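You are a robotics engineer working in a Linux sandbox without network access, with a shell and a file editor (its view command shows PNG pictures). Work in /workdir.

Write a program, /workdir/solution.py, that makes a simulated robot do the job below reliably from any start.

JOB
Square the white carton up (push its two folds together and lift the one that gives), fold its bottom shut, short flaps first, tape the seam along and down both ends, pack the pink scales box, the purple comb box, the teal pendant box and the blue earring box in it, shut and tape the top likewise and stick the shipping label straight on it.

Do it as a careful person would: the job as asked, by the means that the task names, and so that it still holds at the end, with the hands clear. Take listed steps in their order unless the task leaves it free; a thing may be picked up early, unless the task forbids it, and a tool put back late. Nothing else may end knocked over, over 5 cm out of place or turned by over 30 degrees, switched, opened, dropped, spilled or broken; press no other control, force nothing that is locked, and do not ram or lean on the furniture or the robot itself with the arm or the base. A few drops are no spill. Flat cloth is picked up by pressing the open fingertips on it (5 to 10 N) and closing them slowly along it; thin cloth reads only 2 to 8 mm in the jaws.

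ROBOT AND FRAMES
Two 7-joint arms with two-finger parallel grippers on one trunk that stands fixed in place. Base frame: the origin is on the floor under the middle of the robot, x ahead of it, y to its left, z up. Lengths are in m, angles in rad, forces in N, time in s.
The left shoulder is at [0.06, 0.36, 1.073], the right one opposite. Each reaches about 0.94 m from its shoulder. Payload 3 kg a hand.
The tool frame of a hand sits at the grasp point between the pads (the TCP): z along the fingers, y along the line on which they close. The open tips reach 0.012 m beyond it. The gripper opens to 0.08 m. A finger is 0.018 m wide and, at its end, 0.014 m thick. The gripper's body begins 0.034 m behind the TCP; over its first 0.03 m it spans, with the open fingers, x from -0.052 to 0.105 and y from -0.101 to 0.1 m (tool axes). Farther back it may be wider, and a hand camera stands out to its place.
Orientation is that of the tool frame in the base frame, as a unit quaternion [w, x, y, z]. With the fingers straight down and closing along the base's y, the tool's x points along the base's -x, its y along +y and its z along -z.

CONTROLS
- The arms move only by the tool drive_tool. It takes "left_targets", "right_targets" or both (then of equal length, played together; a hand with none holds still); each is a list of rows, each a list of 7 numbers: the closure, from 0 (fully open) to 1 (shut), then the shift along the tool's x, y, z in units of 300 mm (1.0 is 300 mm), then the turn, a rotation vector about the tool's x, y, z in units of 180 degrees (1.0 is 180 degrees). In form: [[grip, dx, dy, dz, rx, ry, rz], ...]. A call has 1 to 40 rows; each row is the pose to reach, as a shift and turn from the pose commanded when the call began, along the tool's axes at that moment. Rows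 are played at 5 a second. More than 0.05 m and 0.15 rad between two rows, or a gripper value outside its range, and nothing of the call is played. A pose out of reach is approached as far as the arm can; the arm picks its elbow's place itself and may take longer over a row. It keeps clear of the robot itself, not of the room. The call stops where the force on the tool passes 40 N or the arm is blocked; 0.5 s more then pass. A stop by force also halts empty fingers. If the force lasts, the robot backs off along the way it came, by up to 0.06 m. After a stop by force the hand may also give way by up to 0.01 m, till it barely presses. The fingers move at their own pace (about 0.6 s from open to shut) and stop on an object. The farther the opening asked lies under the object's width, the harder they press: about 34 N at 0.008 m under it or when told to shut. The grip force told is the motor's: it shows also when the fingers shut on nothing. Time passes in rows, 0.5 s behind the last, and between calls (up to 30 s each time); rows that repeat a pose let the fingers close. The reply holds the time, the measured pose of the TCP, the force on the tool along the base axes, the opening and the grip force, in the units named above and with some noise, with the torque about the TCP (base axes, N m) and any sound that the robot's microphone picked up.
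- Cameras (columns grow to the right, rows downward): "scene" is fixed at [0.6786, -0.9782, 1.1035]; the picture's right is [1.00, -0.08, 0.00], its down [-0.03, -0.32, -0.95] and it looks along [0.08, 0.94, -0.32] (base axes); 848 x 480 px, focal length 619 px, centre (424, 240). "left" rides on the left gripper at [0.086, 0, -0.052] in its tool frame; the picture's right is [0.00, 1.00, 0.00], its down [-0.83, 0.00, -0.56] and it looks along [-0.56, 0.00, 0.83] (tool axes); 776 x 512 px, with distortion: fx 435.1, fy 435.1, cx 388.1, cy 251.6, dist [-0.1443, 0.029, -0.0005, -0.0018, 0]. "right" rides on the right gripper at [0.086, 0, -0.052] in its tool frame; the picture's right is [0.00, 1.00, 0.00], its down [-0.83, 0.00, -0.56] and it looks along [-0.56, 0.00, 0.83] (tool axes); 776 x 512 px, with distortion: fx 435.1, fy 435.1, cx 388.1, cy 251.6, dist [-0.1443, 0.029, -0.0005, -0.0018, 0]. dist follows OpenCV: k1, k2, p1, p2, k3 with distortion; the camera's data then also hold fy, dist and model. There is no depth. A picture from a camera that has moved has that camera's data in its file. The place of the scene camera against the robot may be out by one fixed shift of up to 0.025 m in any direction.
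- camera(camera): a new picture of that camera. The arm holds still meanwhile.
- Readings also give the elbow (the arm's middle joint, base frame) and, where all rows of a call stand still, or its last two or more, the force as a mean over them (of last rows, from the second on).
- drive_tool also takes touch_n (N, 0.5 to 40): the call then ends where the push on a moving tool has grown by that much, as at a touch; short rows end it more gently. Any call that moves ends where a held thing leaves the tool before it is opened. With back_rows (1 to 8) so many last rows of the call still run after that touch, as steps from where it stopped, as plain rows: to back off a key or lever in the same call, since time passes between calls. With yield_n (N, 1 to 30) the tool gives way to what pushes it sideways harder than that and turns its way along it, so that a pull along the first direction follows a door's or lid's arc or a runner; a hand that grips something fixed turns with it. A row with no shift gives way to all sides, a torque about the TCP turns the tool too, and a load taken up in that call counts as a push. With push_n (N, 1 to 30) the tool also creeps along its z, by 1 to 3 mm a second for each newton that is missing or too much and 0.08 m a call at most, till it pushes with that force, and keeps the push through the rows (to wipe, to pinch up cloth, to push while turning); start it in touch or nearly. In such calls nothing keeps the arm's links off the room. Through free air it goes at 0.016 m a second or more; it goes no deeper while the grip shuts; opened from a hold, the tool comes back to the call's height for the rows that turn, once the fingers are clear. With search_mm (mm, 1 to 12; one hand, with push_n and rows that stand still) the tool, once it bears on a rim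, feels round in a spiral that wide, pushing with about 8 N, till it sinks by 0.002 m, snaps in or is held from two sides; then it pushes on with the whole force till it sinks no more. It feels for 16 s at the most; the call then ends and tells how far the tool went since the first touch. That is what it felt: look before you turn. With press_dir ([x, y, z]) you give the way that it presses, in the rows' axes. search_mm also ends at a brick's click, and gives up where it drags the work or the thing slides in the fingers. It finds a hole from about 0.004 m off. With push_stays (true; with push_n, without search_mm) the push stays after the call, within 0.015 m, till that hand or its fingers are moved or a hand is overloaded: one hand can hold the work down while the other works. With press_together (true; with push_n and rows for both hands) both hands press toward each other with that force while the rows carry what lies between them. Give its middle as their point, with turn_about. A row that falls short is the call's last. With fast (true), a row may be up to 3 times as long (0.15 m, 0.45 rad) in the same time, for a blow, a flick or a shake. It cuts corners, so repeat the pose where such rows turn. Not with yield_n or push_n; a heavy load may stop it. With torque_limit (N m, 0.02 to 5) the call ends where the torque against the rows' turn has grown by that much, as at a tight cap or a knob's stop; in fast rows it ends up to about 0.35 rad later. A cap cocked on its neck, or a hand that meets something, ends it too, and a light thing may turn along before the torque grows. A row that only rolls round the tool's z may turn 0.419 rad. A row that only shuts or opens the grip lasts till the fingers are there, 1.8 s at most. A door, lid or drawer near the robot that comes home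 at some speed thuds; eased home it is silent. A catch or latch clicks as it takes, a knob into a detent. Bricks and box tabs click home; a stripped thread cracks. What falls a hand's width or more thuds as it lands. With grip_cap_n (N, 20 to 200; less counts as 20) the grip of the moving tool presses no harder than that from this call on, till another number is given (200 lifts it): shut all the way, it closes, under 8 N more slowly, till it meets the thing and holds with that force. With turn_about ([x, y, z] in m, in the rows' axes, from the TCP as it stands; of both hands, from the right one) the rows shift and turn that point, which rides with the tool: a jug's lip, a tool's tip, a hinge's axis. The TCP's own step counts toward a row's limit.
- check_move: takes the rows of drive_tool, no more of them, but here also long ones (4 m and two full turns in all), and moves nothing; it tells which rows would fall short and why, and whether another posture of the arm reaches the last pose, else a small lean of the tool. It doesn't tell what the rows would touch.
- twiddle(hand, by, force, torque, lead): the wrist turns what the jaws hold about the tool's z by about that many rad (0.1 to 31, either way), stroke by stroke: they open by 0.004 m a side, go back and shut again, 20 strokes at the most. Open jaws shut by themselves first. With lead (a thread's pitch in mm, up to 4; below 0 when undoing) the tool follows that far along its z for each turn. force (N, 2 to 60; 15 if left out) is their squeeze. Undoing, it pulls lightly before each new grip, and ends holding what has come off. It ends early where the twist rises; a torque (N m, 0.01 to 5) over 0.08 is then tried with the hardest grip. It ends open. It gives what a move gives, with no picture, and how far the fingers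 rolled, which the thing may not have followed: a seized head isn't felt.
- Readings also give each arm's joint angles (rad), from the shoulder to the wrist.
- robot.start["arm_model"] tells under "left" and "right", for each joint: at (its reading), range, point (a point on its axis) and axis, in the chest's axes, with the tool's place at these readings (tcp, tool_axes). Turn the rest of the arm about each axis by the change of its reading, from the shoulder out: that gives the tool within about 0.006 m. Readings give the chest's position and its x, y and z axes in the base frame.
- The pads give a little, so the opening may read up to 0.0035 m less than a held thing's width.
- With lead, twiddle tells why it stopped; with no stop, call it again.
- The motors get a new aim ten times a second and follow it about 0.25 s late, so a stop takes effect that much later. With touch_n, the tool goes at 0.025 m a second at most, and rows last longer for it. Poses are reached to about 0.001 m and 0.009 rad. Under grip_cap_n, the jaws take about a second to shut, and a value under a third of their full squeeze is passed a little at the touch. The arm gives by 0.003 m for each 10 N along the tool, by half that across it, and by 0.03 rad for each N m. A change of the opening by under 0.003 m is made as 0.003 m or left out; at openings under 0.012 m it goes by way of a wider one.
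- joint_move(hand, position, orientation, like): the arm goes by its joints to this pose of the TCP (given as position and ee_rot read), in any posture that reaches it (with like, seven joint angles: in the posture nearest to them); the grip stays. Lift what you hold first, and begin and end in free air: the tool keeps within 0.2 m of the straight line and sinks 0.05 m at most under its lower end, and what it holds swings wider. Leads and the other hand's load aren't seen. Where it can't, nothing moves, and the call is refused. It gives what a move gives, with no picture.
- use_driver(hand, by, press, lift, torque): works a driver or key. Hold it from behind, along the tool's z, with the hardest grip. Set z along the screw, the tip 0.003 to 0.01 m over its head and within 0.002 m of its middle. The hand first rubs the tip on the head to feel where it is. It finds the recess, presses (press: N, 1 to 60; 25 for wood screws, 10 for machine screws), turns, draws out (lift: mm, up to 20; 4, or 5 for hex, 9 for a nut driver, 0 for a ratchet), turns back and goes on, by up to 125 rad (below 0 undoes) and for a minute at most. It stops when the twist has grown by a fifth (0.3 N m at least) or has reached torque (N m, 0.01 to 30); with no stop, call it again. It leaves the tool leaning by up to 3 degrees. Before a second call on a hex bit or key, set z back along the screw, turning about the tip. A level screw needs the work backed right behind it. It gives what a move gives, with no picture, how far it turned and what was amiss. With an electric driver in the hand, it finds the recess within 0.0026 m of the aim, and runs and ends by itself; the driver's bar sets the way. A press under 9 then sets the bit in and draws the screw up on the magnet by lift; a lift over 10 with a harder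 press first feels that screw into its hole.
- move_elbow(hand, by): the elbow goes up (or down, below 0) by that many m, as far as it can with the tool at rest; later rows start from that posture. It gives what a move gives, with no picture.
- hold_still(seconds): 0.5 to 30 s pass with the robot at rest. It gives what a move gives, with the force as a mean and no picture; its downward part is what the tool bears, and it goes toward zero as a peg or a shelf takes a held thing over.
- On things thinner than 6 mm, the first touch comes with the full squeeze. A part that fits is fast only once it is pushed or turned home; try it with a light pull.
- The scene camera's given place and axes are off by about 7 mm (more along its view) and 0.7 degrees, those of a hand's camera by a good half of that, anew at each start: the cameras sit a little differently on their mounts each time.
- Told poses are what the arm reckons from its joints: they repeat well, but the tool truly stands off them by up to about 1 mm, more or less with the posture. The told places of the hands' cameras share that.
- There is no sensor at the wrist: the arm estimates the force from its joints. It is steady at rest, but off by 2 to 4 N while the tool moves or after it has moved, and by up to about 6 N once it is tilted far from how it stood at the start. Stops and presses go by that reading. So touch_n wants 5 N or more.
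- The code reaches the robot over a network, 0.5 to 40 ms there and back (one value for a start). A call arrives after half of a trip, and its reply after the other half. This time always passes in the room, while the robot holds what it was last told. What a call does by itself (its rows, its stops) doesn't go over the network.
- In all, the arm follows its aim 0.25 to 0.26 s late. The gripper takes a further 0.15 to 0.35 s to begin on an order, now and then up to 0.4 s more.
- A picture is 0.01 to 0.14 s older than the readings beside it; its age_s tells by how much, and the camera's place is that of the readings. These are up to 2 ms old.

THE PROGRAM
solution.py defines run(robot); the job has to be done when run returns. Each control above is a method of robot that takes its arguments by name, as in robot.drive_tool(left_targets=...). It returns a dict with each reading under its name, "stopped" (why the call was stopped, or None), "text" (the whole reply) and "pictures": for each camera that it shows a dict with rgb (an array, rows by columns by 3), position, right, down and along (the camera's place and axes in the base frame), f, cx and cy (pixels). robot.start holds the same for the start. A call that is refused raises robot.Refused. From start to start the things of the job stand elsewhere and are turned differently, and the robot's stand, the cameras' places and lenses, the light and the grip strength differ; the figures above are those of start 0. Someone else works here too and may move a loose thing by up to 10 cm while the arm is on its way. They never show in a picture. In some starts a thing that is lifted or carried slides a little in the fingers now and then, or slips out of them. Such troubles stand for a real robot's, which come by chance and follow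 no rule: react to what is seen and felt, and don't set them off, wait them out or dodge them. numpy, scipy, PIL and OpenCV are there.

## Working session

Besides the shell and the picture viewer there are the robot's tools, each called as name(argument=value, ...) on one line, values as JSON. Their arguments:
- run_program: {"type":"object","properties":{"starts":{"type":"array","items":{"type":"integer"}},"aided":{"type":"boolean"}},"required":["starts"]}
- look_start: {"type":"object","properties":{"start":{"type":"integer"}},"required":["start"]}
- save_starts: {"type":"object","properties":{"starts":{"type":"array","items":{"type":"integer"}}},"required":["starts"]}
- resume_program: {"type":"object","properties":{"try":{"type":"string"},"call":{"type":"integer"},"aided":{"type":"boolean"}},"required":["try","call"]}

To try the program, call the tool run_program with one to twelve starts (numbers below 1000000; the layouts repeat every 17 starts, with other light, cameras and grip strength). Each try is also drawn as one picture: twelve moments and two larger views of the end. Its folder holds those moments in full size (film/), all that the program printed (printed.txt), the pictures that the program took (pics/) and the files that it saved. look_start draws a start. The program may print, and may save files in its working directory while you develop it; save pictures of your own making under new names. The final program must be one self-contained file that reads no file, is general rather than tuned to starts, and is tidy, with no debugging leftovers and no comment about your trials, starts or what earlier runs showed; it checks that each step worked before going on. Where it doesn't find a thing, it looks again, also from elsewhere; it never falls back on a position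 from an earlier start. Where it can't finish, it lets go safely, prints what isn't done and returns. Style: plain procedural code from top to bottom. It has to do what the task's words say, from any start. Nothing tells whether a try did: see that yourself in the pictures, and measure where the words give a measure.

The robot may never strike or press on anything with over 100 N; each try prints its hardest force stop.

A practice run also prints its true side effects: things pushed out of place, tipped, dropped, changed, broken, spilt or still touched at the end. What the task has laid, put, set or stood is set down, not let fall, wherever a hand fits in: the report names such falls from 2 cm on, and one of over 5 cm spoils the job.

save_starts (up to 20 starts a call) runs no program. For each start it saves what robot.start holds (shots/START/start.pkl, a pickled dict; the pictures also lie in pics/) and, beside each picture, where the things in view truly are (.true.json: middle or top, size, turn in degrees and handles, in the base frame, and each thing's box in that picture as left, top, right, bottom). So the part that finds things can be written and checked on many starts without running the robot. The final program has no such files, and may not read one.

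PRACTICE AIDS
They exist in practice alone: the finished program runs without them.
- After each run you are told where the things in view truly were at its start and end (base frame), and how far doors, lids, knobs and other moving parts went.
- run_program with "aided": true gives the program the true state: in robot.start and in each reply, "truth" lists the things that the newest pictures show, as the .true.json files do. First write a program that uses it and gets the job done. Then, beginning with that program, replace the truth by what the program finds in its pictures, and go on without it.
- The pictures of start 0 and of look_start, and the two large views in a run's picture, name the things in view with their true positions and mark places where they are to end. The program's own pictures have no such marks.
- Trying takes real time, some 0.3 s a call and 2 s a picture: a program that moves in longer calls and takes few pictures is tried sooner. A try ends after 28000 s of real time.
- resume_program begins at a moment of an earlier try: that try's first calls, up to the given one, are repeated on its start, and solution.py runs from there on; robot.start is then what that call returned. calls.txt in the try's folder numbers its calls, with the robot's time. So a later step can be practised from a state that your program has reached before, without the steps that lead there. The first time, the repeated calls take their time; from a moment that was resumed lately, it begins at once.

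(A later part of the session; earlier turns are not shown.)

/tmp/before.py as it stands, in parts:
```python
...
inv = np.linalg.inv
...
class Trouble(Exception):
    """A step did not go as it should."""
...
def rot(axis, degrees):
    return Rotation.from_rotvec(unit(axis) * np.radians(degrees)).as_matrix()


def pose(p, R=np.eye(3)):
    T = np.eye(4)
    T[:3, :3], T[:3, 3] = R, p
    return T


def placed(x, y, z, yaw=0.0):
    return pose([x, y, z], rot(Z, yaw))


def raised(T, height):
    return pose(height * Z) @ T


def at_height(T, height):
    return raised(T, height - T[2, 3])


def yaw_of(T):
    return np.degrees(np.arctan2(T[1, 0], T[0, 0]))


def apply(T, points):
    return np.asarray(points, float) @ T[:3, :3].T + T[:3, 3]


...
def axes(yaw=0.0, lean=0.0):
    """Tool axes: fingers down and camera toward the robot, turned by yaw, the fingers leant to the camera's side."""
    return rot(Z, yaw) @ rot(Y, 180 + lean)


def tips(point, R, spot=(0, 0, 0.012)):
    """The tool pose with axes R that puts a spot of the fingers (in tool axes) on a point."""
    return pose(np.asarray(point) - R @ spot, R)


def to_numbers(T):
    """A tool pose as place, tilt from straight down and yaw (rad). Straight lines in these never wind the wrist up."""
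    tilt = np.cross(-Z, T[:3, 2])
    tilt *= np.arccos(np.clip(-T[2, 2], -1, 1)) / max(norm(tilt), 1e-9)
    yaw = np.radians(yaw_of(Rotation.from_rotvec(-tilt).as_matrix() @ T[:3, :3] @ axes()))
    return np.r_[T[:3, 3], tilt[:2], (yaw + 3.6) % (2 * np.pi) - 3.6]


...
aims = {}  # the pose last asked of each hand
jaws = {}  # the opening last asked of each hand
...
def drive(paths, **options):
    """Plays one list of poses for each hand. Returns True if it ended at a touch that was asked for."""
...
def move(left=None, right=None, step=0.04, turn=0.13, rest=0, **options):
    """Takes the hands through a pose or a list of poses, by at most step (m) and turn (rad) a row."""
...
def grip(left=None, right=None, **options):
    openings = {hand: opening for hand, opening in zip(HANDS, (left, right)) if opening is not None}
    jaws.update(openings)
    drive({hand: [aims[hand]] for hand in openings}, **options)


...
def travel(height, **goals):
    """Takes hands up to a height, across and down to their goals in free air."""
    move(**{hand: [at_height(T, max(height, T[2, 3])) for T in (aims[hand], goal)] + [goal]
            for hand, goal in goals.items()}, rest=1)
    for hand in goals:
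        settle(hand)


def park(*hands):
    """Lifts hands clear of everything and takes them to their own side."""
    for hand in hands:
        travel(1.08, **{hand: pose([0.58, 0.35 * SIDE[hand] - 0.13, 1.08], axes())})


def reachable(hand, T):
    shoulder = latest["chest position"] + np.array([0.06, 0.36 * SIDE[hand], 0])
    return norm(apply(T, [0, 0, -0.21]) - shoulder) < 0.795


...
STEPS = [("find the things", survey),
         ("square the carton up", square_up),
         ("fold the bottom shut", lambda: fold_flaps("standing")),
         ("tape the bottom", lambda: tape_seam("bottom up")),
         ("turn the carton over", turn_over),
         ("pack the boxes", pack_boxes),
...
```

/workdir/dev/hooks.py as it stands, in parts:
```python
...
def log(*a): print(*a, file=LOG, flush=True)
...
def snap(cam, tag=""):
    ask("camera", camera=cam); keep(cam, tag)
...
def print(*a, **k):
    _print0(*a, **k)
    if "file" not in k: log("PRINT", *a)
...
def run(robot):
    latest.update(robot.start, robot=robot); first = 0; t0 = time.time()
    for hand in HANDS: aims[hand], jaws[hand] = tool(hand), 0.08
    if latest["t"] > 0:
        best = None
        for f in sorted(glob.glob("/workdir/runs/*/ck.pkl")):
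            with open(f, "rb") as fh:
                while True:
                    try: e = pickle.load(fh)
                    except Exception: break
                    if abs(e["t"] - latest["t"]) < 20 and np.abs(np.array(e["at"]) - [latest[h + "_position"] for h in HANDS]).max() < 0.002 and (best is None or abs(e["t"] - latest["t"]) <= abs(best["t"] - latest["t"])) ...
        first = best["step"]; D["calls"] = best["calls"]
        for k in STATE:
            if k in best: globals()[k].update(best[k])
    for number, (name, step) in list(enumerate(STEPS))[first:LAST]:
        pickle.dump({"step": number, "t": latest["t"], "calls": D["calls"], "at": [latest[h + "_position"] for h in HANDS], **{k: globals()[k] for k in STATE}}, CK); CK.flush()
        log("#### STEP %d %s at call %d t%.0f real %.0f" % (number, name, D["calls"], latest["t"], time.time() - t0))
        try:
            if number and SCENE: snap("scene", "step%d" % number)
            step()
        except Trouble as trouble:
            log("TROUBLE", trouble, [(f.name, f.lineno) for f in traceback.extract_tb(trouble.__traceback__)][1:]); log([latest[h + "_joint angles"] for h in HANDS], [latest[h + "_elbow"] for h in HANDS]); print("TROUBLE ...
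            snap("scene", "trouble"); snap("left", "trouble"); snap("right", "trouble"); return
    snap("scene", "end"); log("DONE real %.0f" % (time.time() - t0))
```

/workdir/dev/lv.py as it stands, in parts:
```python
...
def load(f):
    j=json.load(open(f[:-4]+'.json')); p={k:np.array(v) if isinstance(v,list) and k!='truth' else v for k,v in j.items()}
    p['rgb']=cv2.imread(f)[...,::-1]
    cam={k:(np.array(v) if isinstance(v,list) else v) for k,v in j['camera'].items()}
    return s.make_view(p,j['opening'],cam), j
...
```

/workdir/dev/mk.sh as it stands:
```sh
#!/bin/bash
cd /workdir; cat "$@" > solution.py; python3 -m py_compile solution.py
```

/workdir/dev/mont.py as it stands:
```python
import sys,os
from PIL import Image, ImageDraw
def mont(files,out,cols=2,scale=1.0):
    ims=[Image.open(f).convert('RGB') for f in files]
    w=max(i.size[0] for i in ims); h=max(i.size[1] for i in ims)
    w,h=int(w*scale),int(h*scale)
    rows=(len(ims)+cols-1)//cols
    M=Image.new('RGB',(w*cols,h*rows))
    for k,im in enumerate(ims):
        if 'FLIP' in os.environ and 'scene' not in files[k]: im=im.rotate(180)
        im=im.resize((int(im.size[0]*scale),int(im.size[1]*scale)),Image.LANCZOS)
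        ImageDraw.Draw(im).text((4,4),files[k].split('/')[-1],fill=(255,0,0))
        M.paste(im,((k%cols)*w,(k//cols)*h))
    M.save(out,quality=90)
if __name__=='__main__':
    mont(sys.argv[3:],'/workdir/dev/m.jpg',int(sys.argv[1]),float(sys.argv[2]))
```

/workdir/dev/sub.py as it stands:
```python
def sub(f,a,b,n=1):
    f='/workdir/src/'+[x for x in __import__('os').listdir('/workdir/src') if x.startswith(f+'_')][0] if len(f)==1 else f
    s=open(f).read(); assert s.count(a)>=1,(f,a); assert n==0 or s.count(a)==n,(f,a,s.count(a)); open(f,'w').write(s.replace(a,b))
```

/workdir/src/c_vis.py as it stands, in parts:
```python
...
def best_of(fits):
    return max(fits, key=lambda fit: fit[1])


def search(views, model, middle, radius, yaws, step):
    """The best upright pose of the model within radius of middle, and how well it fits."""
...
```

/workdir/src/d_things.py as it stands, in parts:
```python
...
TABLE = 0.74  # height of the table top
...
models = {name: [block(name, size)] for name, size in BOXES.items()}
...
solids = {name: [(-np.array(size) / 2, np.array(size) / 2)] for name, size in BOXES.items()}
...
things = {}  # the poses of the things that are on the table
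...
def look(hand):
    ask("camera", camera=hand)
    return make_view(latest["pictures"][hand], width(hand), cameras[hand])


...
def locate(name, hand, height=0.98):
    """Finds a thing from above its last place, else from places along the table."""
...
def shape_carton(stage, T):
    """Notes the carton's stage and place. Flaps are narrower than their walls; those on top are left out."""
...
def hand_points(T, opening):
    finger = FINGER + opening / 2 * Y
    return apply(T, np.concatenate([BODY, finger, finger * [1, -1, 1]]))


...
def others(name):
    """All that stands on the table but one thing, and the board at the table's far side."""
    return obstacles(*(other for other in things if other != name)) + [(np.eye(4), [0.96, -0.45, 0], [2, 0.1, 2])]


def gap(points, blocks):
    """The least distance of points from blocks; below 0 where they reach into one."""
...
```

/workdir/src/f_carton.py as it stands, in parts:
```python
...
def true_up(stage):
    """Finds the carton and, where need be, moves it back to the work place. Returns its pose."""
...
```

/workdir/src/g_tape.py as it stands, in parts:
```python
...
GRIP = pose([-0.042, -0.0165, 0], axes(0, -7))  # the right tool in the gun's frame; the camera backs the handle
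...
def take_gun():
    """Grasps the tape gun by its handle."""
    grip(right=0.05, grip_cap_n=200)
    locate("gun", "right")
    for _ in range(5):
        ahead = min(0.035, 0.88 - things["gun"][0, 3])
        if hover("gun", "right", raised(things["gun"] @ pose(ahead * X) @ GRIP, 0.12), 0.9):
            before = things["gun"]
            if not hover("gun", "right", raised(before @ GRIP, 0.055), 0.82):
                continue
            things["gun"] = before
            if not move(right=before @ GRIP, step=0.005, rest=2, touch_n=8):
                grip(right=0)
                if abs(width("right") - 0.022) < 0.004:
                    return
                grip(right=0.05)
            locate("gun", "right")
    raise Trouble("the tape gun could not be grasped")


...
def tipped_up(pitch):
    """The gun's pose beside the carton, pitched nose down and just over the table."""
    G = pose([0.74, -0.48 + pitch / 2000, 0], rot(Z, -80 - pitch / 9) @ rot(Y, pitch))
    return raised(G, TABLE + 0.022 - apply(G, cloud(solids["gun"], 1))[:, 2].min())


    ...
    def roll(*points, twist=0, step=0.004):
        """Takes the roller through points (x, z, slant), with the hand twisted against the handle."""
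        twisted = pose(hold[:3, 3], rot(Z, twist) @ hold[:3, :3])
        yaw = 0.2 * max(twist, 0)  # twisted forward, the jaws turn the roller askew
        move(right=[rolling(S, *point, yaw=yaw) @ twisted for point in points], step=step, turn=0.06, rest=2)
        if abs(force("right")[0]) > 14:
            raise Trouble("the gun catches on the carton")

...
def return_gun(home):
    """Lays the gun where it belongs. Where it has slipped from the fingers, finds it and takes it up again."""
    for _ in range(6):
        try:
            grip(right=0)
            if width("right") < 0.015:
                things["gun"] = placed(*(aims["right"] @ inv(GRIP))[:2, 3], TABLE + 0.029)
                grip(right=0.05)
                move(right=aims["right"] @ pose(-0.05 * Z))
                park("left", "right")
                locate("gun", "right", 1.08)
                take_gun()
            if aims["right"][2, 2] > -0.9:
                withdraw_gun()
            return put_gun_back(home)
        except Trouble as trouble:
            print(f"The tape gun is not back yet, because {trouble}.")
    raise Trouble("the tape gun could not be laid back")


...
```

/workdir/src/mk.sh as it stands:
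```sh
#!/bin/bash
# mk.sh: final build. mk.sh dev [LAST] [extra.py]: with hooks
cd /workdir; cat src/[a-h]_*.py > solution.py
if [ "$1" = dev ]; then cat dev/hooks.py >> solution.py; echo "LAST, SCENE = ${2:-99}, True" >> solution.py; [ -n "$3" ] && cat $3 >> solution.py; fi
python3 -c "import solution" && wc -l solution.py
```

```bash
cd /workdir && PYTHONPATH=dev python3 - <<'E'
from sub import sub
sub('g','''END = 0.1235 ''','''ROLL = pose([0.0345, 0.0092, 0])
ON_ROLL = pose([0, 0, 0.0207], rot(Y, -19.8) @ rot(X, -90))  # from lying flat to standing on its roll and its tail
END = 0.1235 ''')
sub('g','''def return_gun(home):''','''def find_fallen_gun():
    """Looks from three places for the gun. Notes its pose, and returns True if it stands on its roll."""
    views = []
    for x, y in ((0.6, -0.52), (0.6, -0.28), (0.76, -0.3)):
        travel(1.08, right=pose([x, y, 1.08], axes()))
        views.append(look("right"))
    R = ON_ROLL[:3, :3]
    standing = [(colour, apply(ON_ROLL, points), a @ R.T, b @ R.T) for colour, points, a, b in models["gun"]]
    fits = [search(views, model, things["gun"][:3, 3], 0.35, np.arange(-180, 180, 9), 0.008)
            for model in (models["gun"], standing)]
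    T, fit = best_of(fits)
    if fit < 0.35:
        raise Trouble("the tape gun is not to be seen")
    things["gun"] = T
    return fit > fits[0][1]


def room_for(poses, opening, blocks=()):
    """How much room the right hand has at these poses by the gun. The carton's flaps may stand up."""
    if not all(reachable("right", T) and -100 < np.degrees(to_numbers(T)[5]) < 150 for T in poses):
        return -1
    blocks = [*blocks, *others("gun"), (raised(things["carton"], 0.06), *solids["carton"][0])]
    return min(gap(hand_points(T, opening), blocks) for T in poses)


def roomiest(paths, opening, blocks=()):
    """The first of the right hand's paths with ample room, else the one with the most. Goes to above its start."""
    path, room = best_of((path, min(room_for(path, opening, blocks), 0.025)) for path in paths)
    if room < 0.004:
        raise Trouble("the hand cannot get at the tape gun")
    grip(right=opening)
    travel(1.04, right=raised(path[0], 0.04))
    return path


def lay_gun_flat():
    """Pushes the gun off its roll and onto its plate."""
    G = things["gun"]
    paths = [[tips(apply(G, [x, y, 0.059]), axes(yaw, lean)) for y in (0.062, 0.04, -0.035)]
             for lean in (0, -20, 20) for x in (0.025, 0.012) for yaw in range(-90, 150, 10)]
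    path = roomiest(paths, 0, [(G @ ON_ROLL, *solids["gun"][3])])
    if not move(right=path[0], step=0.005, touch_n=8):
        move(right=path, step=0.004, rest=5, touch_n=12)


def slide_gun_out():
    """Slides the lying gun into the open with two fingertips on its roll, and turns its handle toward the robot."""
    start = things["gun"] @ ROLL
    x, _, z = start[:3, 3]
    yaw = yaw_of(start)
    slides = [start, placed(x, -0.5, z, yaw)] + [placed(0.76, -0.5, z, yaw - np.clip(yaw, -k, k)) for k in (0, 45, 90)]
    spots = [tips(start[:3, 3] + 0.026 * Z, axes(turn, lean), (-0.009 * np.sign(lean), 0, 0.012))
             for lean in (0, -20, 20) for turn in range(-90, 150, 10)]
    path = roomiest([[T @ inv(start) @ spot for T in slides] for spot in spots], 0.05)
    if move(right=raised(path[0], -0.008), step=0.003, touch_n=5):
        height = aims["right"][2, 3] - 0.005
        move(right=[at_height(T, height) for T in path], step=0.008, turn=0.06, rest=1)


def free_gun():
    """Gets the fallen gun to lie so that the hand can take it. False if it cannot."""
    for _ in range(6):
        try:
            if find_fallen_gun():
                lay_gun_flat()
            elif room_for([things["gun"] @ GRIP], 0.05) < 0.015:
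                slide_gun_out()
            else:
                return True
        except Trouble as trouble:
            print(f"The tape gun is not free yet, because {trouble}.")
    return False


def return_gun(home):''')
sub('g','''                locate("gun", "right", 1.08)
                take_gun()
''','''                if not free_gun():
                    return print("The tape gun is left where it fell.")
                take_gun()
''')
E
cat > dev/x_fall.py <<'E'

# experiment: let the gun go at steep pitches, then recover
PITCHES = [90, 84, 78, 90]
def go():
    survey_ok = "gun" in things
    shape_carton("bottom up", things["carton"]); S = raised(true_up("bottom up"), 0.0535); park("left"); home = None
    for p in PITCHES:
        log("#### FALL", p)
        take_gun(); home = things["gun"] if home is None else home
        move(right=raised(aims["right"], 0.025), step=0.01)
        move(right=[tipped_up(q) for q in np.linspace(0, p, 10)] @ GRIP, step=0.02, turn=0.09, rest=2)
        jaws["right"] = 0.08
        try: drive({"right": [aims["right"], aims["right"] @ pose(-0.04 * Z), aims["right"] @ pose(-0.06 * Z)]})
        except Trouble as t: log("T", t)
        snap("scene", "fell")
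        return_gun(home)
STEPS[3] = ("fall", go)
E
src/mk.sh dev 4 dev/x_fall.py; grep -n "STEP 3" runs/093_start50/log.txt runs/093_start3/log.txt runs/092_start45/log.txt
```

```text
1505 solution.py
runs/093_start50/log.txt:124:#### STEP 3 tape the bottom at call 77 t178 real 180
runs/093_start3/log.txt:167:#### STEP 3 tape the bottom at call 109 t242 real 220
runs/092_start45/log.txt:152:#### STEP 3 tape the bottom at call 95 t207 real 191
```

resume_program(try="092_start45", call=95, aided=true)

```text
start 45: the program ran to its end; ended at 242 s after 26 calls; force stops 0; side effects: none; picture: runs/095_start45/film.png
truly, at the start (base frame, m): white carton middle [0.712, -0.223, 0.742], turned -78.0 degrees; pink scales box middle [0.608, 0.025, 0.756], turned 180.0 degrees; white carton inside top [0.668, -0.232, 0.828], turned -78.0 degrees; purple comb box middle [0.762, 0.02, 0.752], turned 103.0 degrees; teal pendant box middle [0.609, 0.192, 0.754], turned 171.0 degrees; blue earring box middle [0.723, 0.165, 0.755], turned 167.0 degrees; shipping label middle [0.875, 0.052, 0.815], turned -106.0 degrees; white carton back bottom flap middle [0.654, -0.408, 0.752], turned to 0.0 degrees (shut 90.0, open 0.0); white carton front bottom flap middle [0.62, -0.242, 0.742], turned to 0.0 degrees (shut 90.0, open 0.0); white carton right bottom flap middle [0.665, -0.442, 0.745], turned to -0.0 degrees (shut 90.0, open 0.0); white carton left bottom flap middle [0.616, -0.206, 0.749], turned to 0.0 degrees (shut 90.0, open 0.0); white carton back wall middle [0.746, -0.389, 0.752], turned to 178.0 degrees (shut 90.0, open 0.0); white carton left wall middle [0.705, -0.188, 0.749], turned to 2.0 degrees (shut 90.0, open 0.0); white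 carton back top flap middle [0.838, -0.37, 0.752], turned to 0.0 degrees (shut 90.0, open 0.0); white carton front top flap middle [0.804, -0.204, 0.742], turned to 0.0 degrees (shut 90.0, open 0.0); white carton left top flap middle [0.793, -0.17, 0.749], turned to 0.0 degrees (shut 90.0, open 0.0)
truly, at the end (base frame, m): white carton middle [0.646, -0.052, 0.876], turned 180.0 degrees; pink scales box middle [0.608, 0.025, 0.756], turned 180.0 degrees; purple comb box middle [0.821, 0.219, 0.752], turned 74.0 degrees; teal pendant box middle [0.609, 0.192, 0.754], turned 171.0 degrees; blue earring box middle [0.723, 0.165, 0.755], turned 167.0 degrees; shipping label middle [0.875, 0.052, 0.815], turned -106.0 degrees; white carton back bottom flap middle [0.646, -0.195, 0.957], turned to 45.8 degrees (shut 90.0, open 0.0); white carton front bottom flap middle [0.646, -0.083, 0.958], turned to 45.3 degrees (shut 90.0, open 0.0); white carton back wall middle [0.646, -0.226, 0.876], turned to 89.9 degrees (shut 90.0, open 0.0); white carton right bottom flap middle [0.567, -0.139, 0.925], turned to 88.2 degrees (shut 90.0, open 0.0); white carton left bottom flap middle [0.725, -0.14, 0.919], turned to 95.8 degrees (shut 90.0, open 0.0); white carton back top flap middle [0.646, -0.226, 0.783], turned to 0.4 degrees (shut 90.0, open 0.0); white carton front top flap middle [0.646, -0.053, 0.783], turned to 0.7 degrees (shut 90.0, open 0.0); white carton right wall middle [0.524, -0.139, 0.876], turned to 90.1 degrees (shut 90.0, open 0.0); white carton left wall middle [0.768, -0.139, 0.876], turned to 90.1 degrees (shut 90.0, open 0.0); teal tape gun middle [0.722, -0.616, 0.769], turned -12.0 degrees
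truly, parts that move: white carton back bottom flap turns from 90 (shut) to 0 (open) degrees: 0 at the start, 0 to 89.8 on the way, 45.8 at the end; white carton front bottom flap turns from 90 (shut) to 0 (open) degrees: 0 at the start, 0 to 88.8 on the way, 45.3 at the end; white carton right bottom flap turns from 90 (shut) to 0 (open) degrees: -0 at the start, -0 to 151.4 on the way, 88.2 at the end; white carton left bottom flap turns from 90 (shut) to 0 (open) degrees: 0 at the start, 0 to 164.3 on the way, 95.8 at the end; white carton back wall turns from 90 (shut) to 0 (open) degrees: 178 at the start, 45 to 178 on the way, 89.9 at the end; white carton left wall turns from 90 (shut) to 0 (open) degrees: 2 at the start, 2 to 135 on the way, 90.1 at the end; white carton back top flap turns from 90 (shut) to 0 (open) degrees: 0 at the start, 0 to 0.4 on the way, 0.4 at the end; white carton front top flap turns from 90 (shut) to 0 (open) degrees: 0 at the start, 0 to 0.8 on the way, 0.7 at the end
TROUBLE fall the carton does not have the shape it should
```

```bash
cd /workdir && cat runs/095_start45/log.txt | cut -c1-200 | head -30; python3 dev/mont.py 4 0.5 runs/095_start45/v*locate_carton.png
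```

```text
#### STEP 3 fall at call 93 t210 real 0
     = C[.636 -.055 .876] y-177.0 t90 Bb=46 fb=45 lb=96 lw=92 rb=89; pink[.608 .025 .756] y180.0 t0; purple[.821 .219 .752] y74.0 t0; teal[.609 .192 .754] y171.0 t0; blue[.723 .165 .755] y167.0 t0; la
   pic v001_scene_step3
95 t212 locate_carton/travel:198 l[643, 138, 930] F[3, -2, 2] T0.19 w49.6 e24,126 r[646, -421, 929] F[0, -2, -1] T0.08 w49.8 e-49,125
     = gun[.722 -.616 .769] y-12.0 t0
96 t213 travel/settle:177 r[644, -421, 930] F[0, -3, -1] T-0.04 w49.8 e-49,125
   pic v002_left_locate_carton
     = C[.636 -.055 .876] y-177.0 t90 Bb=46 fb=45 lw=92 rb=89
   pic v003_right_locate_carton
   fit 0.43 [ 0.6405 -0.1491] 5.4
   fit 0.79 [ 0.6428 -0.1346] 3.1
   carton seen [ 0.6417 -0.1418] 4.3
99 t216 carry_carton/grip:169 l[643, 138, 930] F[4, -2, 2] T0.19 w69.5 e24,126 r[644, -420, 930] F[1, -2, -2] T-0.05 w69.7 e-49,125
100 t217 true_up/carry_carton:882 l[630, 20, 915] F[2, -2, 3] T0.19 w69.5 e19,128 r[654, -305, 915] F[1, -2, -1] T0.18 w69.7 e-44,127
101 t220 true_up/carry_carton:883 l[635, -33, 915] F[4, -2, 3] T0.13 w69.5 e18,126 r[651, -251, 914] F[2, -3, -2] T0.00 w69.7 e-42,128
102 t221 true_up/carry_carton:885 l[636, -40, 917] F[3, 2, 2] T0.14 w69.5 e18,126 r[650, -245, 918] F[1, -6, -2] T-0.07 w69.7 e-42,128
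     = C[.636 -.057 .877] y-176.0 t90 Bb=46 fb=45 lw=90 rb=88
103 t223 true_up/carry_carton:885 l[636, -40, 917] F[3, 4, 2] T0.14 w69.5 e18,126 r[650, -245, 917] F[2, -8, -2] T-0.07 w69.7 e-42,128
104 t224 true_up/carry_carton:885 l[636, -40, 917] F[3, 5, 2] T0.13 w69.5 e18,126 r[650, -245, 917] F[2, -9, -1] T-0.03 w69.9 e-42,128
     = C[.637 -.057 .877] y-176.0 t90 Bb=46 fb=45 lw=90 rb=88
105 t225 true_up/carry_carton:885 l[637, -40, 916] F[3, 6, 2] T0.11 w69.5 e18,126 r[651, -245, 917] F[2, -11, -1] T-0.03 w69.9 e-42,128
106 t231 true_up/carry_carton:890 l[647, -36, 918] F[2, 6, 1] T0.07 w69.5 e18,125 r[646, -241, 919] F[3, -11, -2] T0.13 w69.9 e-42,129
     = C[.646 -.052 .878] y-180.0 t90 Bb=46 fb=45 lw=90 rb=88
107 t232 true_up/carry_carton:891 l[648, -36, 916] F[1, 6, 3] T0.10 w69.5 e18,125 r[647, -241, 917] F[3, -11, -2] T-0.01 w69.9 e-42,129
     = C[.647 -.053 .876] y180.0 t90 Bb=46 fb=45 lw=90 rb=88
108 t234 true_up/carry_carton:892 l[646, -16, 916] F[2, -2, 2] T0.20 w69.5 e18,125 r[646, -262, 916] F[1, -1, -1] T0.13 w69.7 e-42,129
     = C[.646 -.052 .876] y180.0 t90 Bb=46 fb=45 lw=90 rb=88
109 t234 true_up/carry_carton:893 l[646, 24, 964] F[3, -2, 2] T0.32 w69.5 e20,128 r[646, -302, 964] F[2, -2, 0] T0.11 w69.7 e-43,131
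110 t236 locate_carton/travel:198 l[645, 141, 930] F[2, -2, 1] T0.01 w69.5 e24,126 r[645, -418, 930] F[2, -1, -1] T0.05 w69.7 e-49,125
   pic v004_left_locate_carton
```

View /workdir/dev/m.jpg

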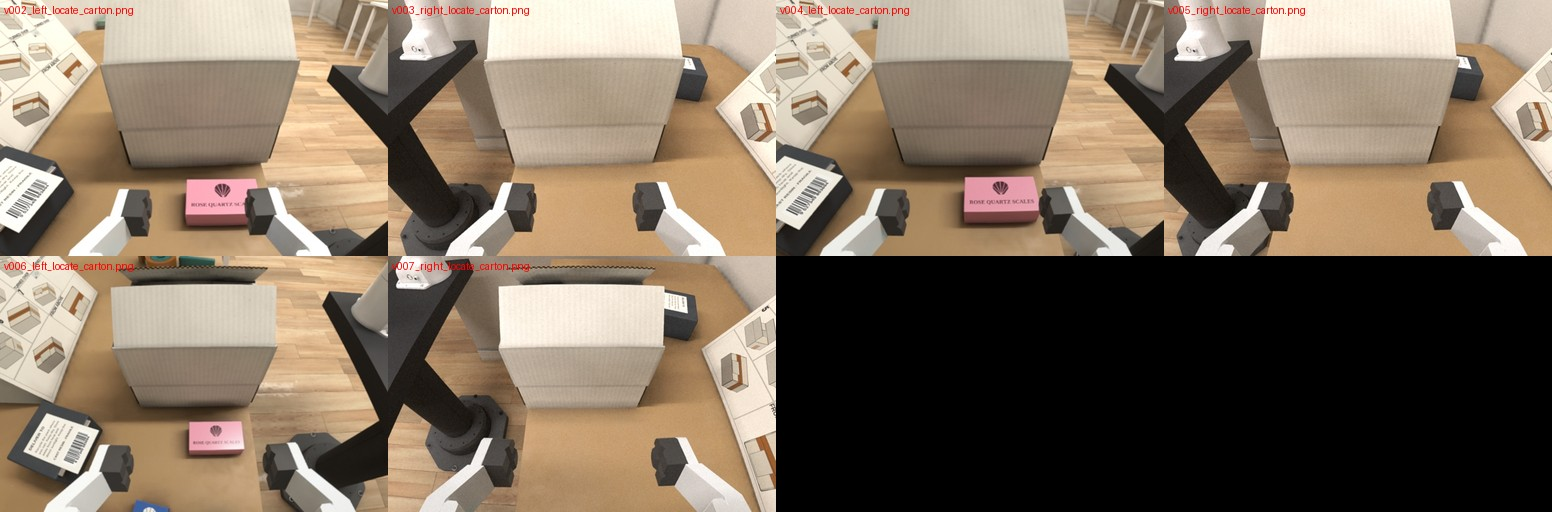

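```bash
cd /workdir && grep "fit" runs/095_start45/log.txt | tr '\n' ';'; echo; sed -n '152,185p' runs/092_start45/log.txt | grep "fit" | tr '\n' ';'; echo; python3 - <<'E'
import json,glob
for f in (glob.glob('/workdir/runs/095_start45/v004*.json')[0], sorted(glob.glob('/workdir/runs/092_start45/v*left_locate_carton.json'))[-1]):
    c=json.load(open(f))['camera']; print(f[-40:],{k:round(v,3) for k,v in c.items() if k!='mount'},[round(r[3],4) for r in c['mount']])
E
grep -l "STEP 3 .* at call 93 " runs/*/log.txt
```

```text
   fit 0.43 [ 0.6405 -0.1491] 5.4;   fit 0.79 [ 0.6428 -0.1346] 3.1;   fit 0.38 [ 0.6468 -0.1475] 3.0;   fit 0.78 [ 0.6435 -0.1319] 0.3;   fit 0.38 [ 0.6461 -0.1468] 2.0;   fit 0.76 [ 0.6414 -0.1343] 0.2;
   fit 0.89 [ 0.6414 -0.1469] 3.3;   fit 0.70 [ 0.6473 -0.142 ] 3.1;   fit 0.84 [ 0.6427 -0.1422] 0.6;   fit 0.61 [ 0.6466 -0.1378] 0.3;
095_start45/v004_left_locate_carton.json {'red': -0.013, 'yellow': -0.008, 'light': 5.043} [0.0023, -0.0028, -0.0043, 1.0]
092_start45/v027_left_locate_carton.json {'red': 0.032, 'yellow': -0.055, 'light': 5.221} [0.0066, -0.0025, -0.0066, 1.0]
runs/083_start15/log.txt
runs/085_start15/log.txt
runs/085_start20/log.txt
runs/086_start37/log.txt
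runs/095_start45/log.txt
```

```bash
cd /workdir && sed -i 's#glob.glob("/workdir/runs/\*/ck.pkl")#glob.glob("/workdir/runs/%s/ck.pkl" % globals().get("FROM", "*"))#' dev/hooks.py && echo 'FROM = "092_start45"' >> dev/x_fall.py && src/mk.sh dev 4 dev/x_fall.py
```

```text
1506 solution.py
```

resume_program(try="092_start45", call=95, aided=true)

```text
start 45: the program ran to its end; ended at 485 s after 140 calls; force stops 0; side effects: none; picture: runs/096_start45/film.png
truly, at the start (base frame, m): white carton middle [0.712, -0.223, 0.742], turned -78.0 degrees; pink scales box middle [0.608, 0.025, 0.756], turned 180.0 degrees; white carton inside top [0.668, -0.232, 0.828], turned -78.0 degrees; purple comb box middle [0.762, 0.02, 0.752], turned 103.0 degrees; teal pendant box middle [0.609, 0.192, 0.754], turned 171.0 degrees; blue earring box middle [0.723, 0.165, 0.755], turned 167.0 degrees; shipping label middle [0.875, 0.052, 0.815], turned -106.0 degrees; white carton back bottom flap middle [0.654, -0.408, 0.752], turned to 0.0 degrees (shut 90.0, open 0.0); white carton front bottom flap middle [0.62, -0.242, 0.742], turned to 0.0 degrees (shut 90.0, open 0.0); white carton right bottom flap middle [0.665, -0.442, 0.745], turned to -0.0 degrees (shut 90.0, open 0.0); white carton left bottom flap middle [0.616, -0.206, 0.749], turned to 0.0 degrees (shut 90.0, open 0.0); white carton back wall middle [0.746, -0.389, 0.752], turned to 178.0 degrees (shut 90.0, open 0.0); white carton left wall middle [0.705, -0.188, 0.749], turned to 2.0 degrees (shut 90.0, open 0.0); white carton back top flap middle [0.838, -0.37, 0.752], turned to 0.0 degrees (shut 90.0, open 0.0); white carton front top flap middle [0.804, -0.204, 0.742],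 turned to 0.0 degrees (shut 90.0, open 0.0); white carton left top flap middle [0.793, -0.17, 0.749], turned to 0.0 degrees (shut 90.0, open 0.0)
truly, at the end (base frame, m): white carton middle [0.643, -0.052, 0.876], turned -180.0 degrees; pink scales box middle [0.608, 0.025, 0.756], turned 180.0 degrees; purple comb box middle [0.821, 0.219, 0.752], turned 74.0 degrees; teal pendant box middle [0.609, 0.192, 0.754], turned 171.0 degrees; blue earring box middle [0.723, 0.165, 0.755], turned 167.0 degrees; shipping label middle [0.875, 0.052, 0.815], turned -106.0 degrees; white carton front bottom flap middle [0.643, -0.083, 0.958], turned to 45.0 degrees (shut 90.0, open 0.0); teal tape gun middle [0.665, -0.424, 0.789], turned 173.0 degrees; white carton right bottom flap middle [0.566, -0.138, 0.925], turned to 88.2 degrees (shut 90.0, open 0.0); white carton back bottom flap middle [0.647, -0.195, 0.957], turned to 45.8 degrees (shut 90.0, open 0.0); white carton front top flap middle [0.643, -0.053, 0.783], turned to 0.6 degrees (shut 90.0, open 0.0); white carton back wall middle [0.647, -0.226, 0.876], turned to 88.7 degrees (shut 90.0, open 0.0); white carton right wall middle [0.523, -0.139, 0.876], turned to 91.3 degrees (shut 90.0, open 0.0)
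truly, parts that move: white carton back bottom flap turns from 90 (shut) to 0 (open) degrees: 0 at the start, 0 to 45.9 on the way, 45.8 at the end; white carton front bottom flap turns from 90 (shut) to 0 (open) degrees: 0 at the start, 0 to 45.3 on the way, 45 at the end; white carton right bottom flap turns from 90 (shut) to 0 (open) degrees: -0 at the start, -0 to 88.7 on the way, 88.2 at the end; white carton left bottom flap turns from 90 (shut) to 0 (open) degrees: 0 at the start, 0 to 95.9 on the way, 95.8 at the end; white carton back wall turns from 90 (shut) to 0 (open) degrees: 178 at the start, 88.1 to 178 on the way, 88.7 at the end; white carton left wall turns from 90 (shut) to 0 (open) degrees: 2 at the start, 2 to 91.9 on the way, 91.3 at the end; white carton back top flap turns from 90 (shut) to 0 (open) degrees: 0 at the start, 0 to 0.5 on the way, 0.3 at the end; white carton front top flap turns from 90 (shut) to 0 (open) degrees: 0 at the start, 0 to 0.6 on the way, 0.6 at the end
The tape gun is left where it fell.
TROUBLE fall the gun is not to be seen
```

```bash
cd /workdir && cat > dev/gl.sh <<'E'
#!/bin/bash
# gl.sh DIR: log of the gun recovery
grep -v "pic v\|settle\|travel\|grip:\|   fit\|   see\|carry_carton\|seen" /workdir/runs/$1/log.txt | sed -E 's/ t[0-9]+ / /; s/ e-?[0-9]+,[0-9]+//; s/ T-?[0-9.]+//; s/, /,/g; s/C\[([^]]*)\][^;]*(; |$)/C\1 /' | awk '/^ *=/{printf " %s", $0; next} {printf "\n%s", $0}' | sed -E 's/ += / /' | cut -c1-170
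E
chmod +x dev/gl.sh; dev/gl.sh 096_start45 | sed -n '1,60p' | cut -c1-150;  python3 dev/mont.py 4 0.45 $(ls runs/096_start45/v*fell.png runs/096_start45/v*find_fallen*.png | head -8)
```

```text
#### STEP 3 fall at call 95 real 0 C.636 -.055 .876 pink[.608 .025 .756] y180.0 t0; purple[.821 .219 .752] y74.0 t0; teal[.609 .192 .754] y171.0 t0; b
#### FALL 90 C.643 -.052 .876 
123 go/take_gun:1023 r[679,-624,768] F[0,1,0] w49.8 gun[.721 -.617 .769] y-11.0 t0
125 go:1498 r[679,-625,794] F[-1,-1,-5] w22.0 gun[.721 -.616 .794] y-11.0 t0
126 go:1499 r[723,-434,958] F[3,-1,-5] w22.0 C.643 -.052 .876 gun[.741 -.44 .919] y-89.0 t83
127 go:1499 r[724,-435,958] F[2,-1,-5] w22.0 gun[.741 -.437 .918] y-69.0 t90
128 go:1501 r[724,-494,965] F[3,-1,-1] w80.0 gun[.61 -.441 .827] y170.0 t90
132 go/return_gun:1257 r[723,-544,971] F[2,0,1] w50.3 C.643 -.052 .876       = C.643 -.052 .876       = C.643 -.052 .876 
143 free_gun/lay_gun_flat:1216 r[583,-425,859] F[0,0,1] w0.0 TOUCH gun[.61 -.44 .827] y170.0 t90      = C.643 -.052 .876       = C.643 -.052 .876     
154 free_gun/lay_gun_flat:1216 r[582,-424,858] F[1,0,0] w0.0 TOUCH C.643 -.052 .876 gun[.609 -.44 .827] y170.0 t90      = C.643 -.052 .876       = C.6
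164 free_gun/lay_gun_flat:1216 r[582,-424,858] F[2,-1,0] w0.0 TOUCH C.643 -.052 .876       = C.643 -.052 .876       = C.643 -.052 .876       = C.643 -
175 free_gun/lay_gun_flat:1216 r[582,-424,858] F[2,1,0] w0.0 TOUCH C.643 -.052 .876 gun[.608 -.44 .827] y170.0 t90      = C.643 -.052 .876       = C.6
186 free_gun/lay_gun_flat:1216 r[580,-423,858] F[0,-1,3] w0.0 TOUCH C.643 -.052 .876 gun[.607 -.44 .827] y170.0 t90      = C.643 -.052 .876       = C.
196 free_gun/lay_gun_flat:1216 r[580,-424,859] F[1,0,-1] w0.0 TOUCH
PRINT The tape gun is left where it fell.
#### FALL 84 gun[.612 -.415 .827] y169.0 t90      = C.643 -.052 .876       = C.643 -.052 .876       = C.643 -.052 .876       = C.643 -.052 .876       
206 take_gun/hover:623 r[790,-520,899] F[2,-1,-1] w49.8 C.643 -.052 .876       = C.643 -.052 .876       = C.643 -.052 .876       = gun[.609 -.414 .827
215 take_gun/hover:623 r[792,-504,899] F[2,0,-2] w49.8 C.643 -.052 .876 gun[.605 -.414 .827] y169.0 t90      = C.643 -.052 .876 gun[.642 -.42 .816] y1
222 take_gun/hover:623 r[790,-400,899] F[1,0,-1] w49.8 gun[.64 -.42 .816] y169.0 t90      = gun[.593 -.415 .816] y173.0 t90      = gun[.665 -.424 .789
[[1.276,-0.059,-0.997,2.084,-0.059,1.094,0.307],[-0.227,-0.044,-0.161,2.046,-0.003,1.138,-0.382]] [[0.1341,0.3549,1.3911],[0.123,-0.388,1.3921]]
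```

View /workdir/dev/m.jpg

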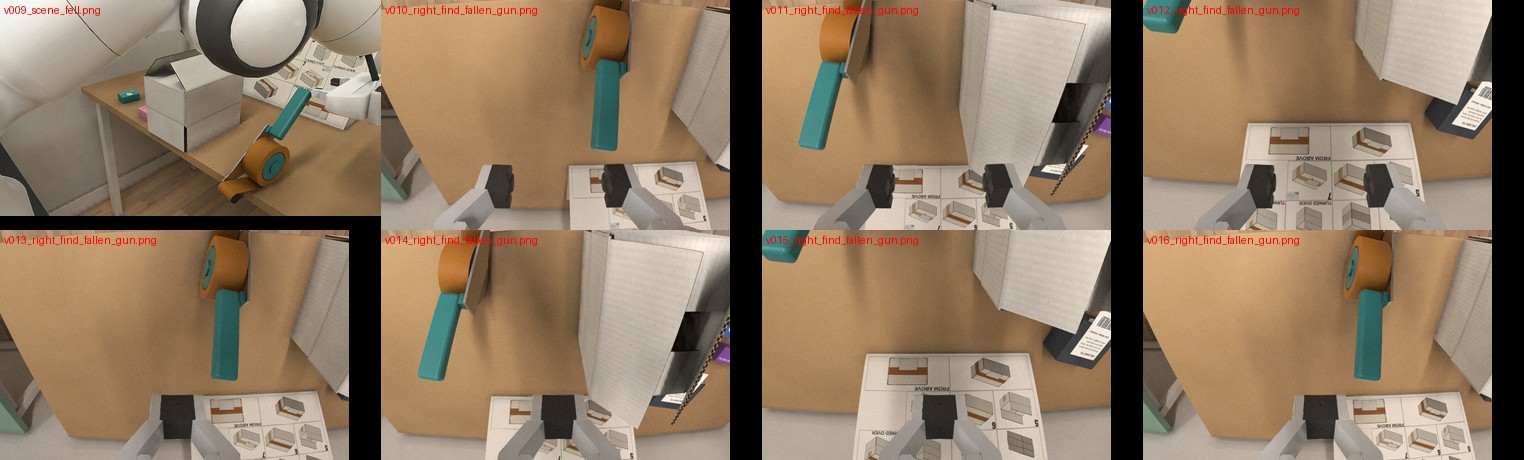

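```bash
cd /workdir && PYTHONPATH=dev python3 - <<'E'
from sub import sub
sub('g','''ON_ROLL = pose([0, 0, 0.0207], rot(Y, -19.8) @ rot(X, -90))  # from lying flat to standing on its roll and its tail
''','')
s=open('/workdir/src/g_tape.py').read()
a=s.index('def find_fallen_gun'); b=s.index('def room_for')
s=s[:a]+'''def find_fallen_gun():
    """Looks from three places for the gun, which may lie flat or stand on its roll at any pitch. Returns its pose."""
    views = []
    for x, y in ((0.52, -0.55), (0.55, -0.28), (0.72, -0.3)):
        travel(1.08, right=pose([x, y, 1.08], axes()))
        views.append(look("right"))
    fits = []
    on_roll = [pose(0.024 * Z, rot(Y, pitch) @ rot(X, -90)) @ inv(ROLL) for pitch in range(-20, 51, 10)]
    for A in [np.eye(4), *on_roll]:
        model = [(colour, apply(A, points), a @ A[:3, :3].T, b @ A[:3, :3].T) for colour, points, a, b in models["gun"]]
        T, fit = search(views, model, np.array([0.78, -0.38, TABLE + 0.029]), 0.3, np.arange(-180, 180, 9), 0.008)
        fits.append((T @ A, fit))
    G, fit = best_of(fits)
    if fit < 0.35:
        raise Trouble("the tape gun is not to be seen")
    return G


'''+s[b:]
a=s.index('def lay_gun_flat'); b=s.index('def slide_gun_out')
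s=s[:a]+'''def lay_gun_flat(G):
    """Pushes the gun, which stands on its roll at G, over onto its plate."""
    middle, across = (G @ ROLL)[:3, 3] + 0.035 * Z, G[:3, 2]
    paths = [[tips(middle + aside * np.cross(across, Z) + out * across, axes(yaw, lean)) for out in (0.062, 0.04, -0.035)]
             for lean in (0, -20, 20) for aside in (0, -0.02, 0.02) for yaw in range(-90, 150, 10)]
    path = roomiest(paths, 0, [(G, *solids["gun"][part]) for part in (0, 3)])
    if not move(right=path[0], step=0.005, touch_n=8):
        move(right=path, step=0.004, rest=5, touch_n=12)


'''+s[b:]
open('/workdir/src/g_tape.py','w').write(s)
sub('g','''def slide_gun_out():
    """Slides the lying gun into the open with two fingertips on its roll, and turns its handle toward the robot."""
    start = things["gun"] @ ROLL
''','''def slide_gun_out(G):
    """Slides the gun, which lies at G, into the open with two fingertips on its roll, and turns its nose ahead."""
    start = G @ ROLL
''')
sub('g','''            if find_fallen_gun():
                lay_gun_flat()
            elif room_for([things["gun"] @ GRIP], 0.05) < 0.015:
                slide_gun_out()
            else:
                return True
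''','''            G = find_fallen_gun()
            if G[2, 2] < 0.5:
                lay_gun_flat(G)
            elif room_for([G @ GRIP], 0.05) < 0.015:
                slide_gun_out(G)
            else:
                things["gun"] = G
                return True
''')
sub('g','''                things["gun"] = placed(*(aims["right"] @ inv(GRIP))[:2, 3], TABLE + 0.029)
''','')
sub('g','''                    return print("The tape gun is left where it fell.")
''','''                    print("The tape gun is left where it fell.")
                    del things["gun"]
                    return park("right")
''')
sub('g','''    """Grasps the tape gun by its handle."""
''','''    """Grasps the tape gun by its handle."""
    if "gun" not in things:
        raise Trouble("the tape gun has fallen where the hand cannot take it")
''')
sub('g','''pose([0.74, -0.48 + pitch / 2000, 0]''','''pose([0.76, -0.48 + pitch / 2000, 0]''')
E
cat >> dev/hooks.py <<'E'
_ff0 = find_fallen_gun
def find_fallen_gun():
    G = _ff0(); g = D["T"].get("teal tape gun"); log("FOUND", G[:3, 3].round(3), "yaw %.0f pitch %.0f up %.0f" % (yaw_of(G), -np.degrees(np.arcsin(G[2, 0])), G[2, 2]), g and (g["centre"], g["yaw"])); return G
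E
sed -i 's/PITCHES = .*/PITCHES = [90, 86, 82, 78]/' dev/x_fall.py
cat > dev/gl.sh <<'E'
#!/bin/bash
# gl.sh DIR: log of the gun recovery
grep "FALL\|FOUND\|PRINT\|TROUBLE\|lay_gun_flat:\|slide_gun_out:\|take_gun:\|put_gun_back:\|stops so far" /workdir/runs/$1/log.txt | sed -E 's/ t[0-9]+ / /; s/ e-?[0-9]+,[0-9]+//; s/ T-?[0-9.]+//; s/, /,/g' | cut -c1-130
E
src/mk.sh dev 4 dev/x_fall.py
```

```text
1514 solution.py
```

resume_program(try="092_start45", call=95, aided=true)

```text
start 45: the program ran to its end; ended at 461 s after 84 calls; force stops 0; side effects: none; picture: runs/097_start45/film.png
truly, at the start (base frame, m): white carton middle [0.712, -0.223, 0.742], turned -78.0 degrees; pink scales box middle [0.608, 0.025, 0.756], turned 180.0 degrees; white carton inside top [0.668, -0.232, 0.828], turned -78.0 degrees; purple comb box middle [0.762, 0.02, 0.752], turned 103.0 degrees; teal pendant box middle [0.609, 0.192, 0.754], turned 171.0 degrees; blue earring box middle [0.723, 0.165, 0.755], turned 167.0 degrees; shipping label middle [0.875, 0.052, 0.815], turned -106.0 degrees; white carton back bottom flap middle [0.654, -0.408, 0.752], turned to 0.0 degrees (shut 90.0, open 0.0); white carton front bottom flap middle [0.62, -0.242, 0.742], turned to 0.0 degrees (shut 90.0, open 0.0); white carton right bottom flap middle [0.665, -0.442, 0.745], turned to -0.0 degrees (shut 90.0, open 0.0); white carton left bottom flap middle [0.616, -0.206, 0.749], turned to 0.0 degrees (shut 90.0, open 0.0); white carton back wall middle [0.746, -0.389, 0.752], turned to 178.0 degrees (shut 90.0, open 0.0); white carton left wall middle [0.705, -0.188, 0.749], turned to 2.0 degrees (shut 90.0, open 0.0); white carton back top flap middle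 [0.838, -0.37, 0.752], turned to 0.0 degrees (shut 90.0, open 0.0); white carton front top flap middle [0.804, -0.204, 0.742], turned to 0.0 degrees (shut 90.0, open 0.0); white carton left top flap middle [0.793, -0.17, 0.749], turned to 0.0 degrees (shut 90.0, open 0.0)
truly, at the end (base frame, m): white carton middle [0.643, -0.052, 0.876], turned -180.0 degrees; pink scales box middle [0.608, 0.025, 0.756], turned 180.0 degrees; purple comb box middle [0.821, 0.219, 0.752], turned 74.0 degrees; teal pendant box middle [0.609, 0.192, 0.754], turned 171.0 degrees; blue earring box middle [0.723, 0.165, 0.755], turned 167.0 degrees; shipping label middle [0.875, 0.052, 0.815], turned -106.0 degrees; teal tape gun middle [0.655, -0.355, 0.789], turned 180.0 degrees; white carton back bottom flap middle [0.647, -0.195, 0.957], turned to 45.8 degrees (shut 90.0, open 0.0); white carton front bottom flap middle [0.643, -0.083, 0.958], turned to 44.9 degrees (shut 90.0, open 0.0); white carton back wall middle [0.647, -0.226, 0.876], turned to 88.7 degrees (shut 90.0, open 0.0); white carton right bottom flap middle [0.566, -0.138, 0.925], turned to 88.2 degrees (shut 90.0, open 0.0); white carton back top flap middle [0.647, -0.225, 0.783], turned to 0.5 degrees (shut 90.0, open 0.0); white carton right wall middle [0.523, -0.139, 0.876], turned to 91.3 degrees (shut 90.0, open 0.0); white carton front top flap middle [0.643, -0.053, 0.783], turned to 0.5 degrees (shut 90.0, open 0.0)
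truly, parts that move: white carton back bottom flap turns from 90 (shut) to 0 (open) degrees: 0 at the start, 0 to 45.9 on the way, 45.8 at the end; white carton front bottom flap turns from 90 (shut) to 0 (open) degrees: 0 at the start, 0 to 45.3 on the way, 44.9 at the end; white carton right bottom flap turns from 90 (shut) to 0 (open) degrees: -0 at the start, -0 to 88.7 on the way, 88.2 at the end; white carton left bottom flap turns from 90 (shut) to 0 (open) degrees: 0 at the start, 0 to 95.9 on the way, 95.8 at the end; white carton back wall turns from 90 (shut) to 0 (open) degrees: 178 at the start, 88.1 to 178 on the way, 88.7 at the end; white carton left wall turns from 90 (shut) to 0 (open) degrees: 2 at the start, 2 to 91.9 on the way, 91.3 at the end; white carton back top flap turns from 90 (shut) to 0 (open) degrees: 0 at the start, 0 to 0.6 on the way, 0.5 at the end; white carton front top flap turns from 90 (shut) to 0 (open) degrees: 0 at the start, 0 to 0.5 on the way, 0.5 at the end
The tape gun is not free yet, because the hand cannot get at the tape gun.
The tape gun is not free yet, because the hand cannot get at the tape gun.
The tape gun is not free yet, because the hand cannot get at the tape gun.
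The tape gun is not free yet, because the hand cannot get at the tape gun.
The tape gun is not free yet, because the hand cannot get at the tape gun.
The tape gun is left where it fell.
TROUBLE fall the tape gun has fallen where the hand cannot take it
```

```bash
cd /workdir && dev/gl.sh $(basename $(ls -d runs/* | tail -1))
```

```text
#### FALL 90
122 go/take_gun:1024 r[680,-624,769] F[0,-2,-1] w49.8
FOUND [ 0.652 -0.428  0.79 ] yaw 179 pitch -20 up 0 ([0.654,-0.428,0.789],179.0)
143 free_gun/lay_gun_flat:1218 r[639,-489,840] F[0,-1,-1] w0.0
144 free_gun/lay_gun_flat:1219 r[641,-392,840] F[0,-2,-1] w0.0
FOUND [ 0.653 -0.355  0.79 ] yaw 180 pitch -20 up 0 ([0.655,-0.355,0.789],180.0)
PRINT The tape gun is not free yet,because the hand cannot get at the tape gun.
FOUND [ 0.653 -0.355  0.79 ] yaw 180 pitch -20 up 0 ([0.655,-0.355,0.789],180.0)
PRINT The tape gun is not free yet,because the hand cannot get at the tape gun.
FOUND [ 0.653 -0.355  0.79 ] yaw 180 pitch -20 up 0 ([0.655,-0.355,0.789],180.0)
PRINT The tape gun is not free yet,because the hand cannot get at the tape gun.
FOUND [ 0.653 -0.355  0.79 ] yaw 180 pitch -20 up 0 ([0.655,-0.355,0.789],180.0)
PRINT The tape gun is not free yet,because the hand cannot get at the tape gun.
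FOUND [ 0.653 -0.355  0.79 ] yaw 180 pitch -20 up 0 ([0.655,-0.355,0.789],180.0)
PRINT The tape gun is not free yet,because the hand cannot get at the tape gun.
PRINT The tape gun is left where it fell.
#### FALL 86
TROUBLE the tape gun has fallen where the hand cannot take it [('go',1505),('take_gun',1014)]
PRINT TROUBLE fall the tape gun has fallen where the hand cannot take it
```

```bash
cd /workdir && PYTHONPATH=dev python3 - <<'E'
from sub import sub
sub('g','''    middle, across = (G @ ROLL)[:3, 3] + 0.035 * Z, G[:3, 2]
    paths = [[tips(middle + aside * np.cross(across, Z) + out * across, axes(yaw, lean)) for out in (0.062, 0.04, -0.035)]
             for lean in (0, -20, 20) for aside in (0, -0.02, 0.02) for yaw in range(-90, 150, 10)]
''','''    R = pose((G @ ROLL)[:3, 3], np.column_stack([np.cross(G[:3, 2], Z), G[:3, 2], Z]))
    arc = ((0.062, 0.024), (0.041, 0.024), (0.021, 0.042), (0, 0.053), (-0.03, 0.058))  # a level push only slides it
    paths = [[tips(apply(R, [x, y, z]), axes(yaw, lean)) for y, z in arc]
             for lean in (0, -20, 20) for x in (0, -0.015, 0.015) for yaw in range(-90, 150, 10)]
''')
sub('g','''pose([0.76, -0.48 + pitch / 2000, 0]''','''pose([0.76, -0.5 + pitch / 3000, 0]''')
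E
src/mk.sh dev 4 dev/x_fall.py
```

```text
1515 solution.py
```

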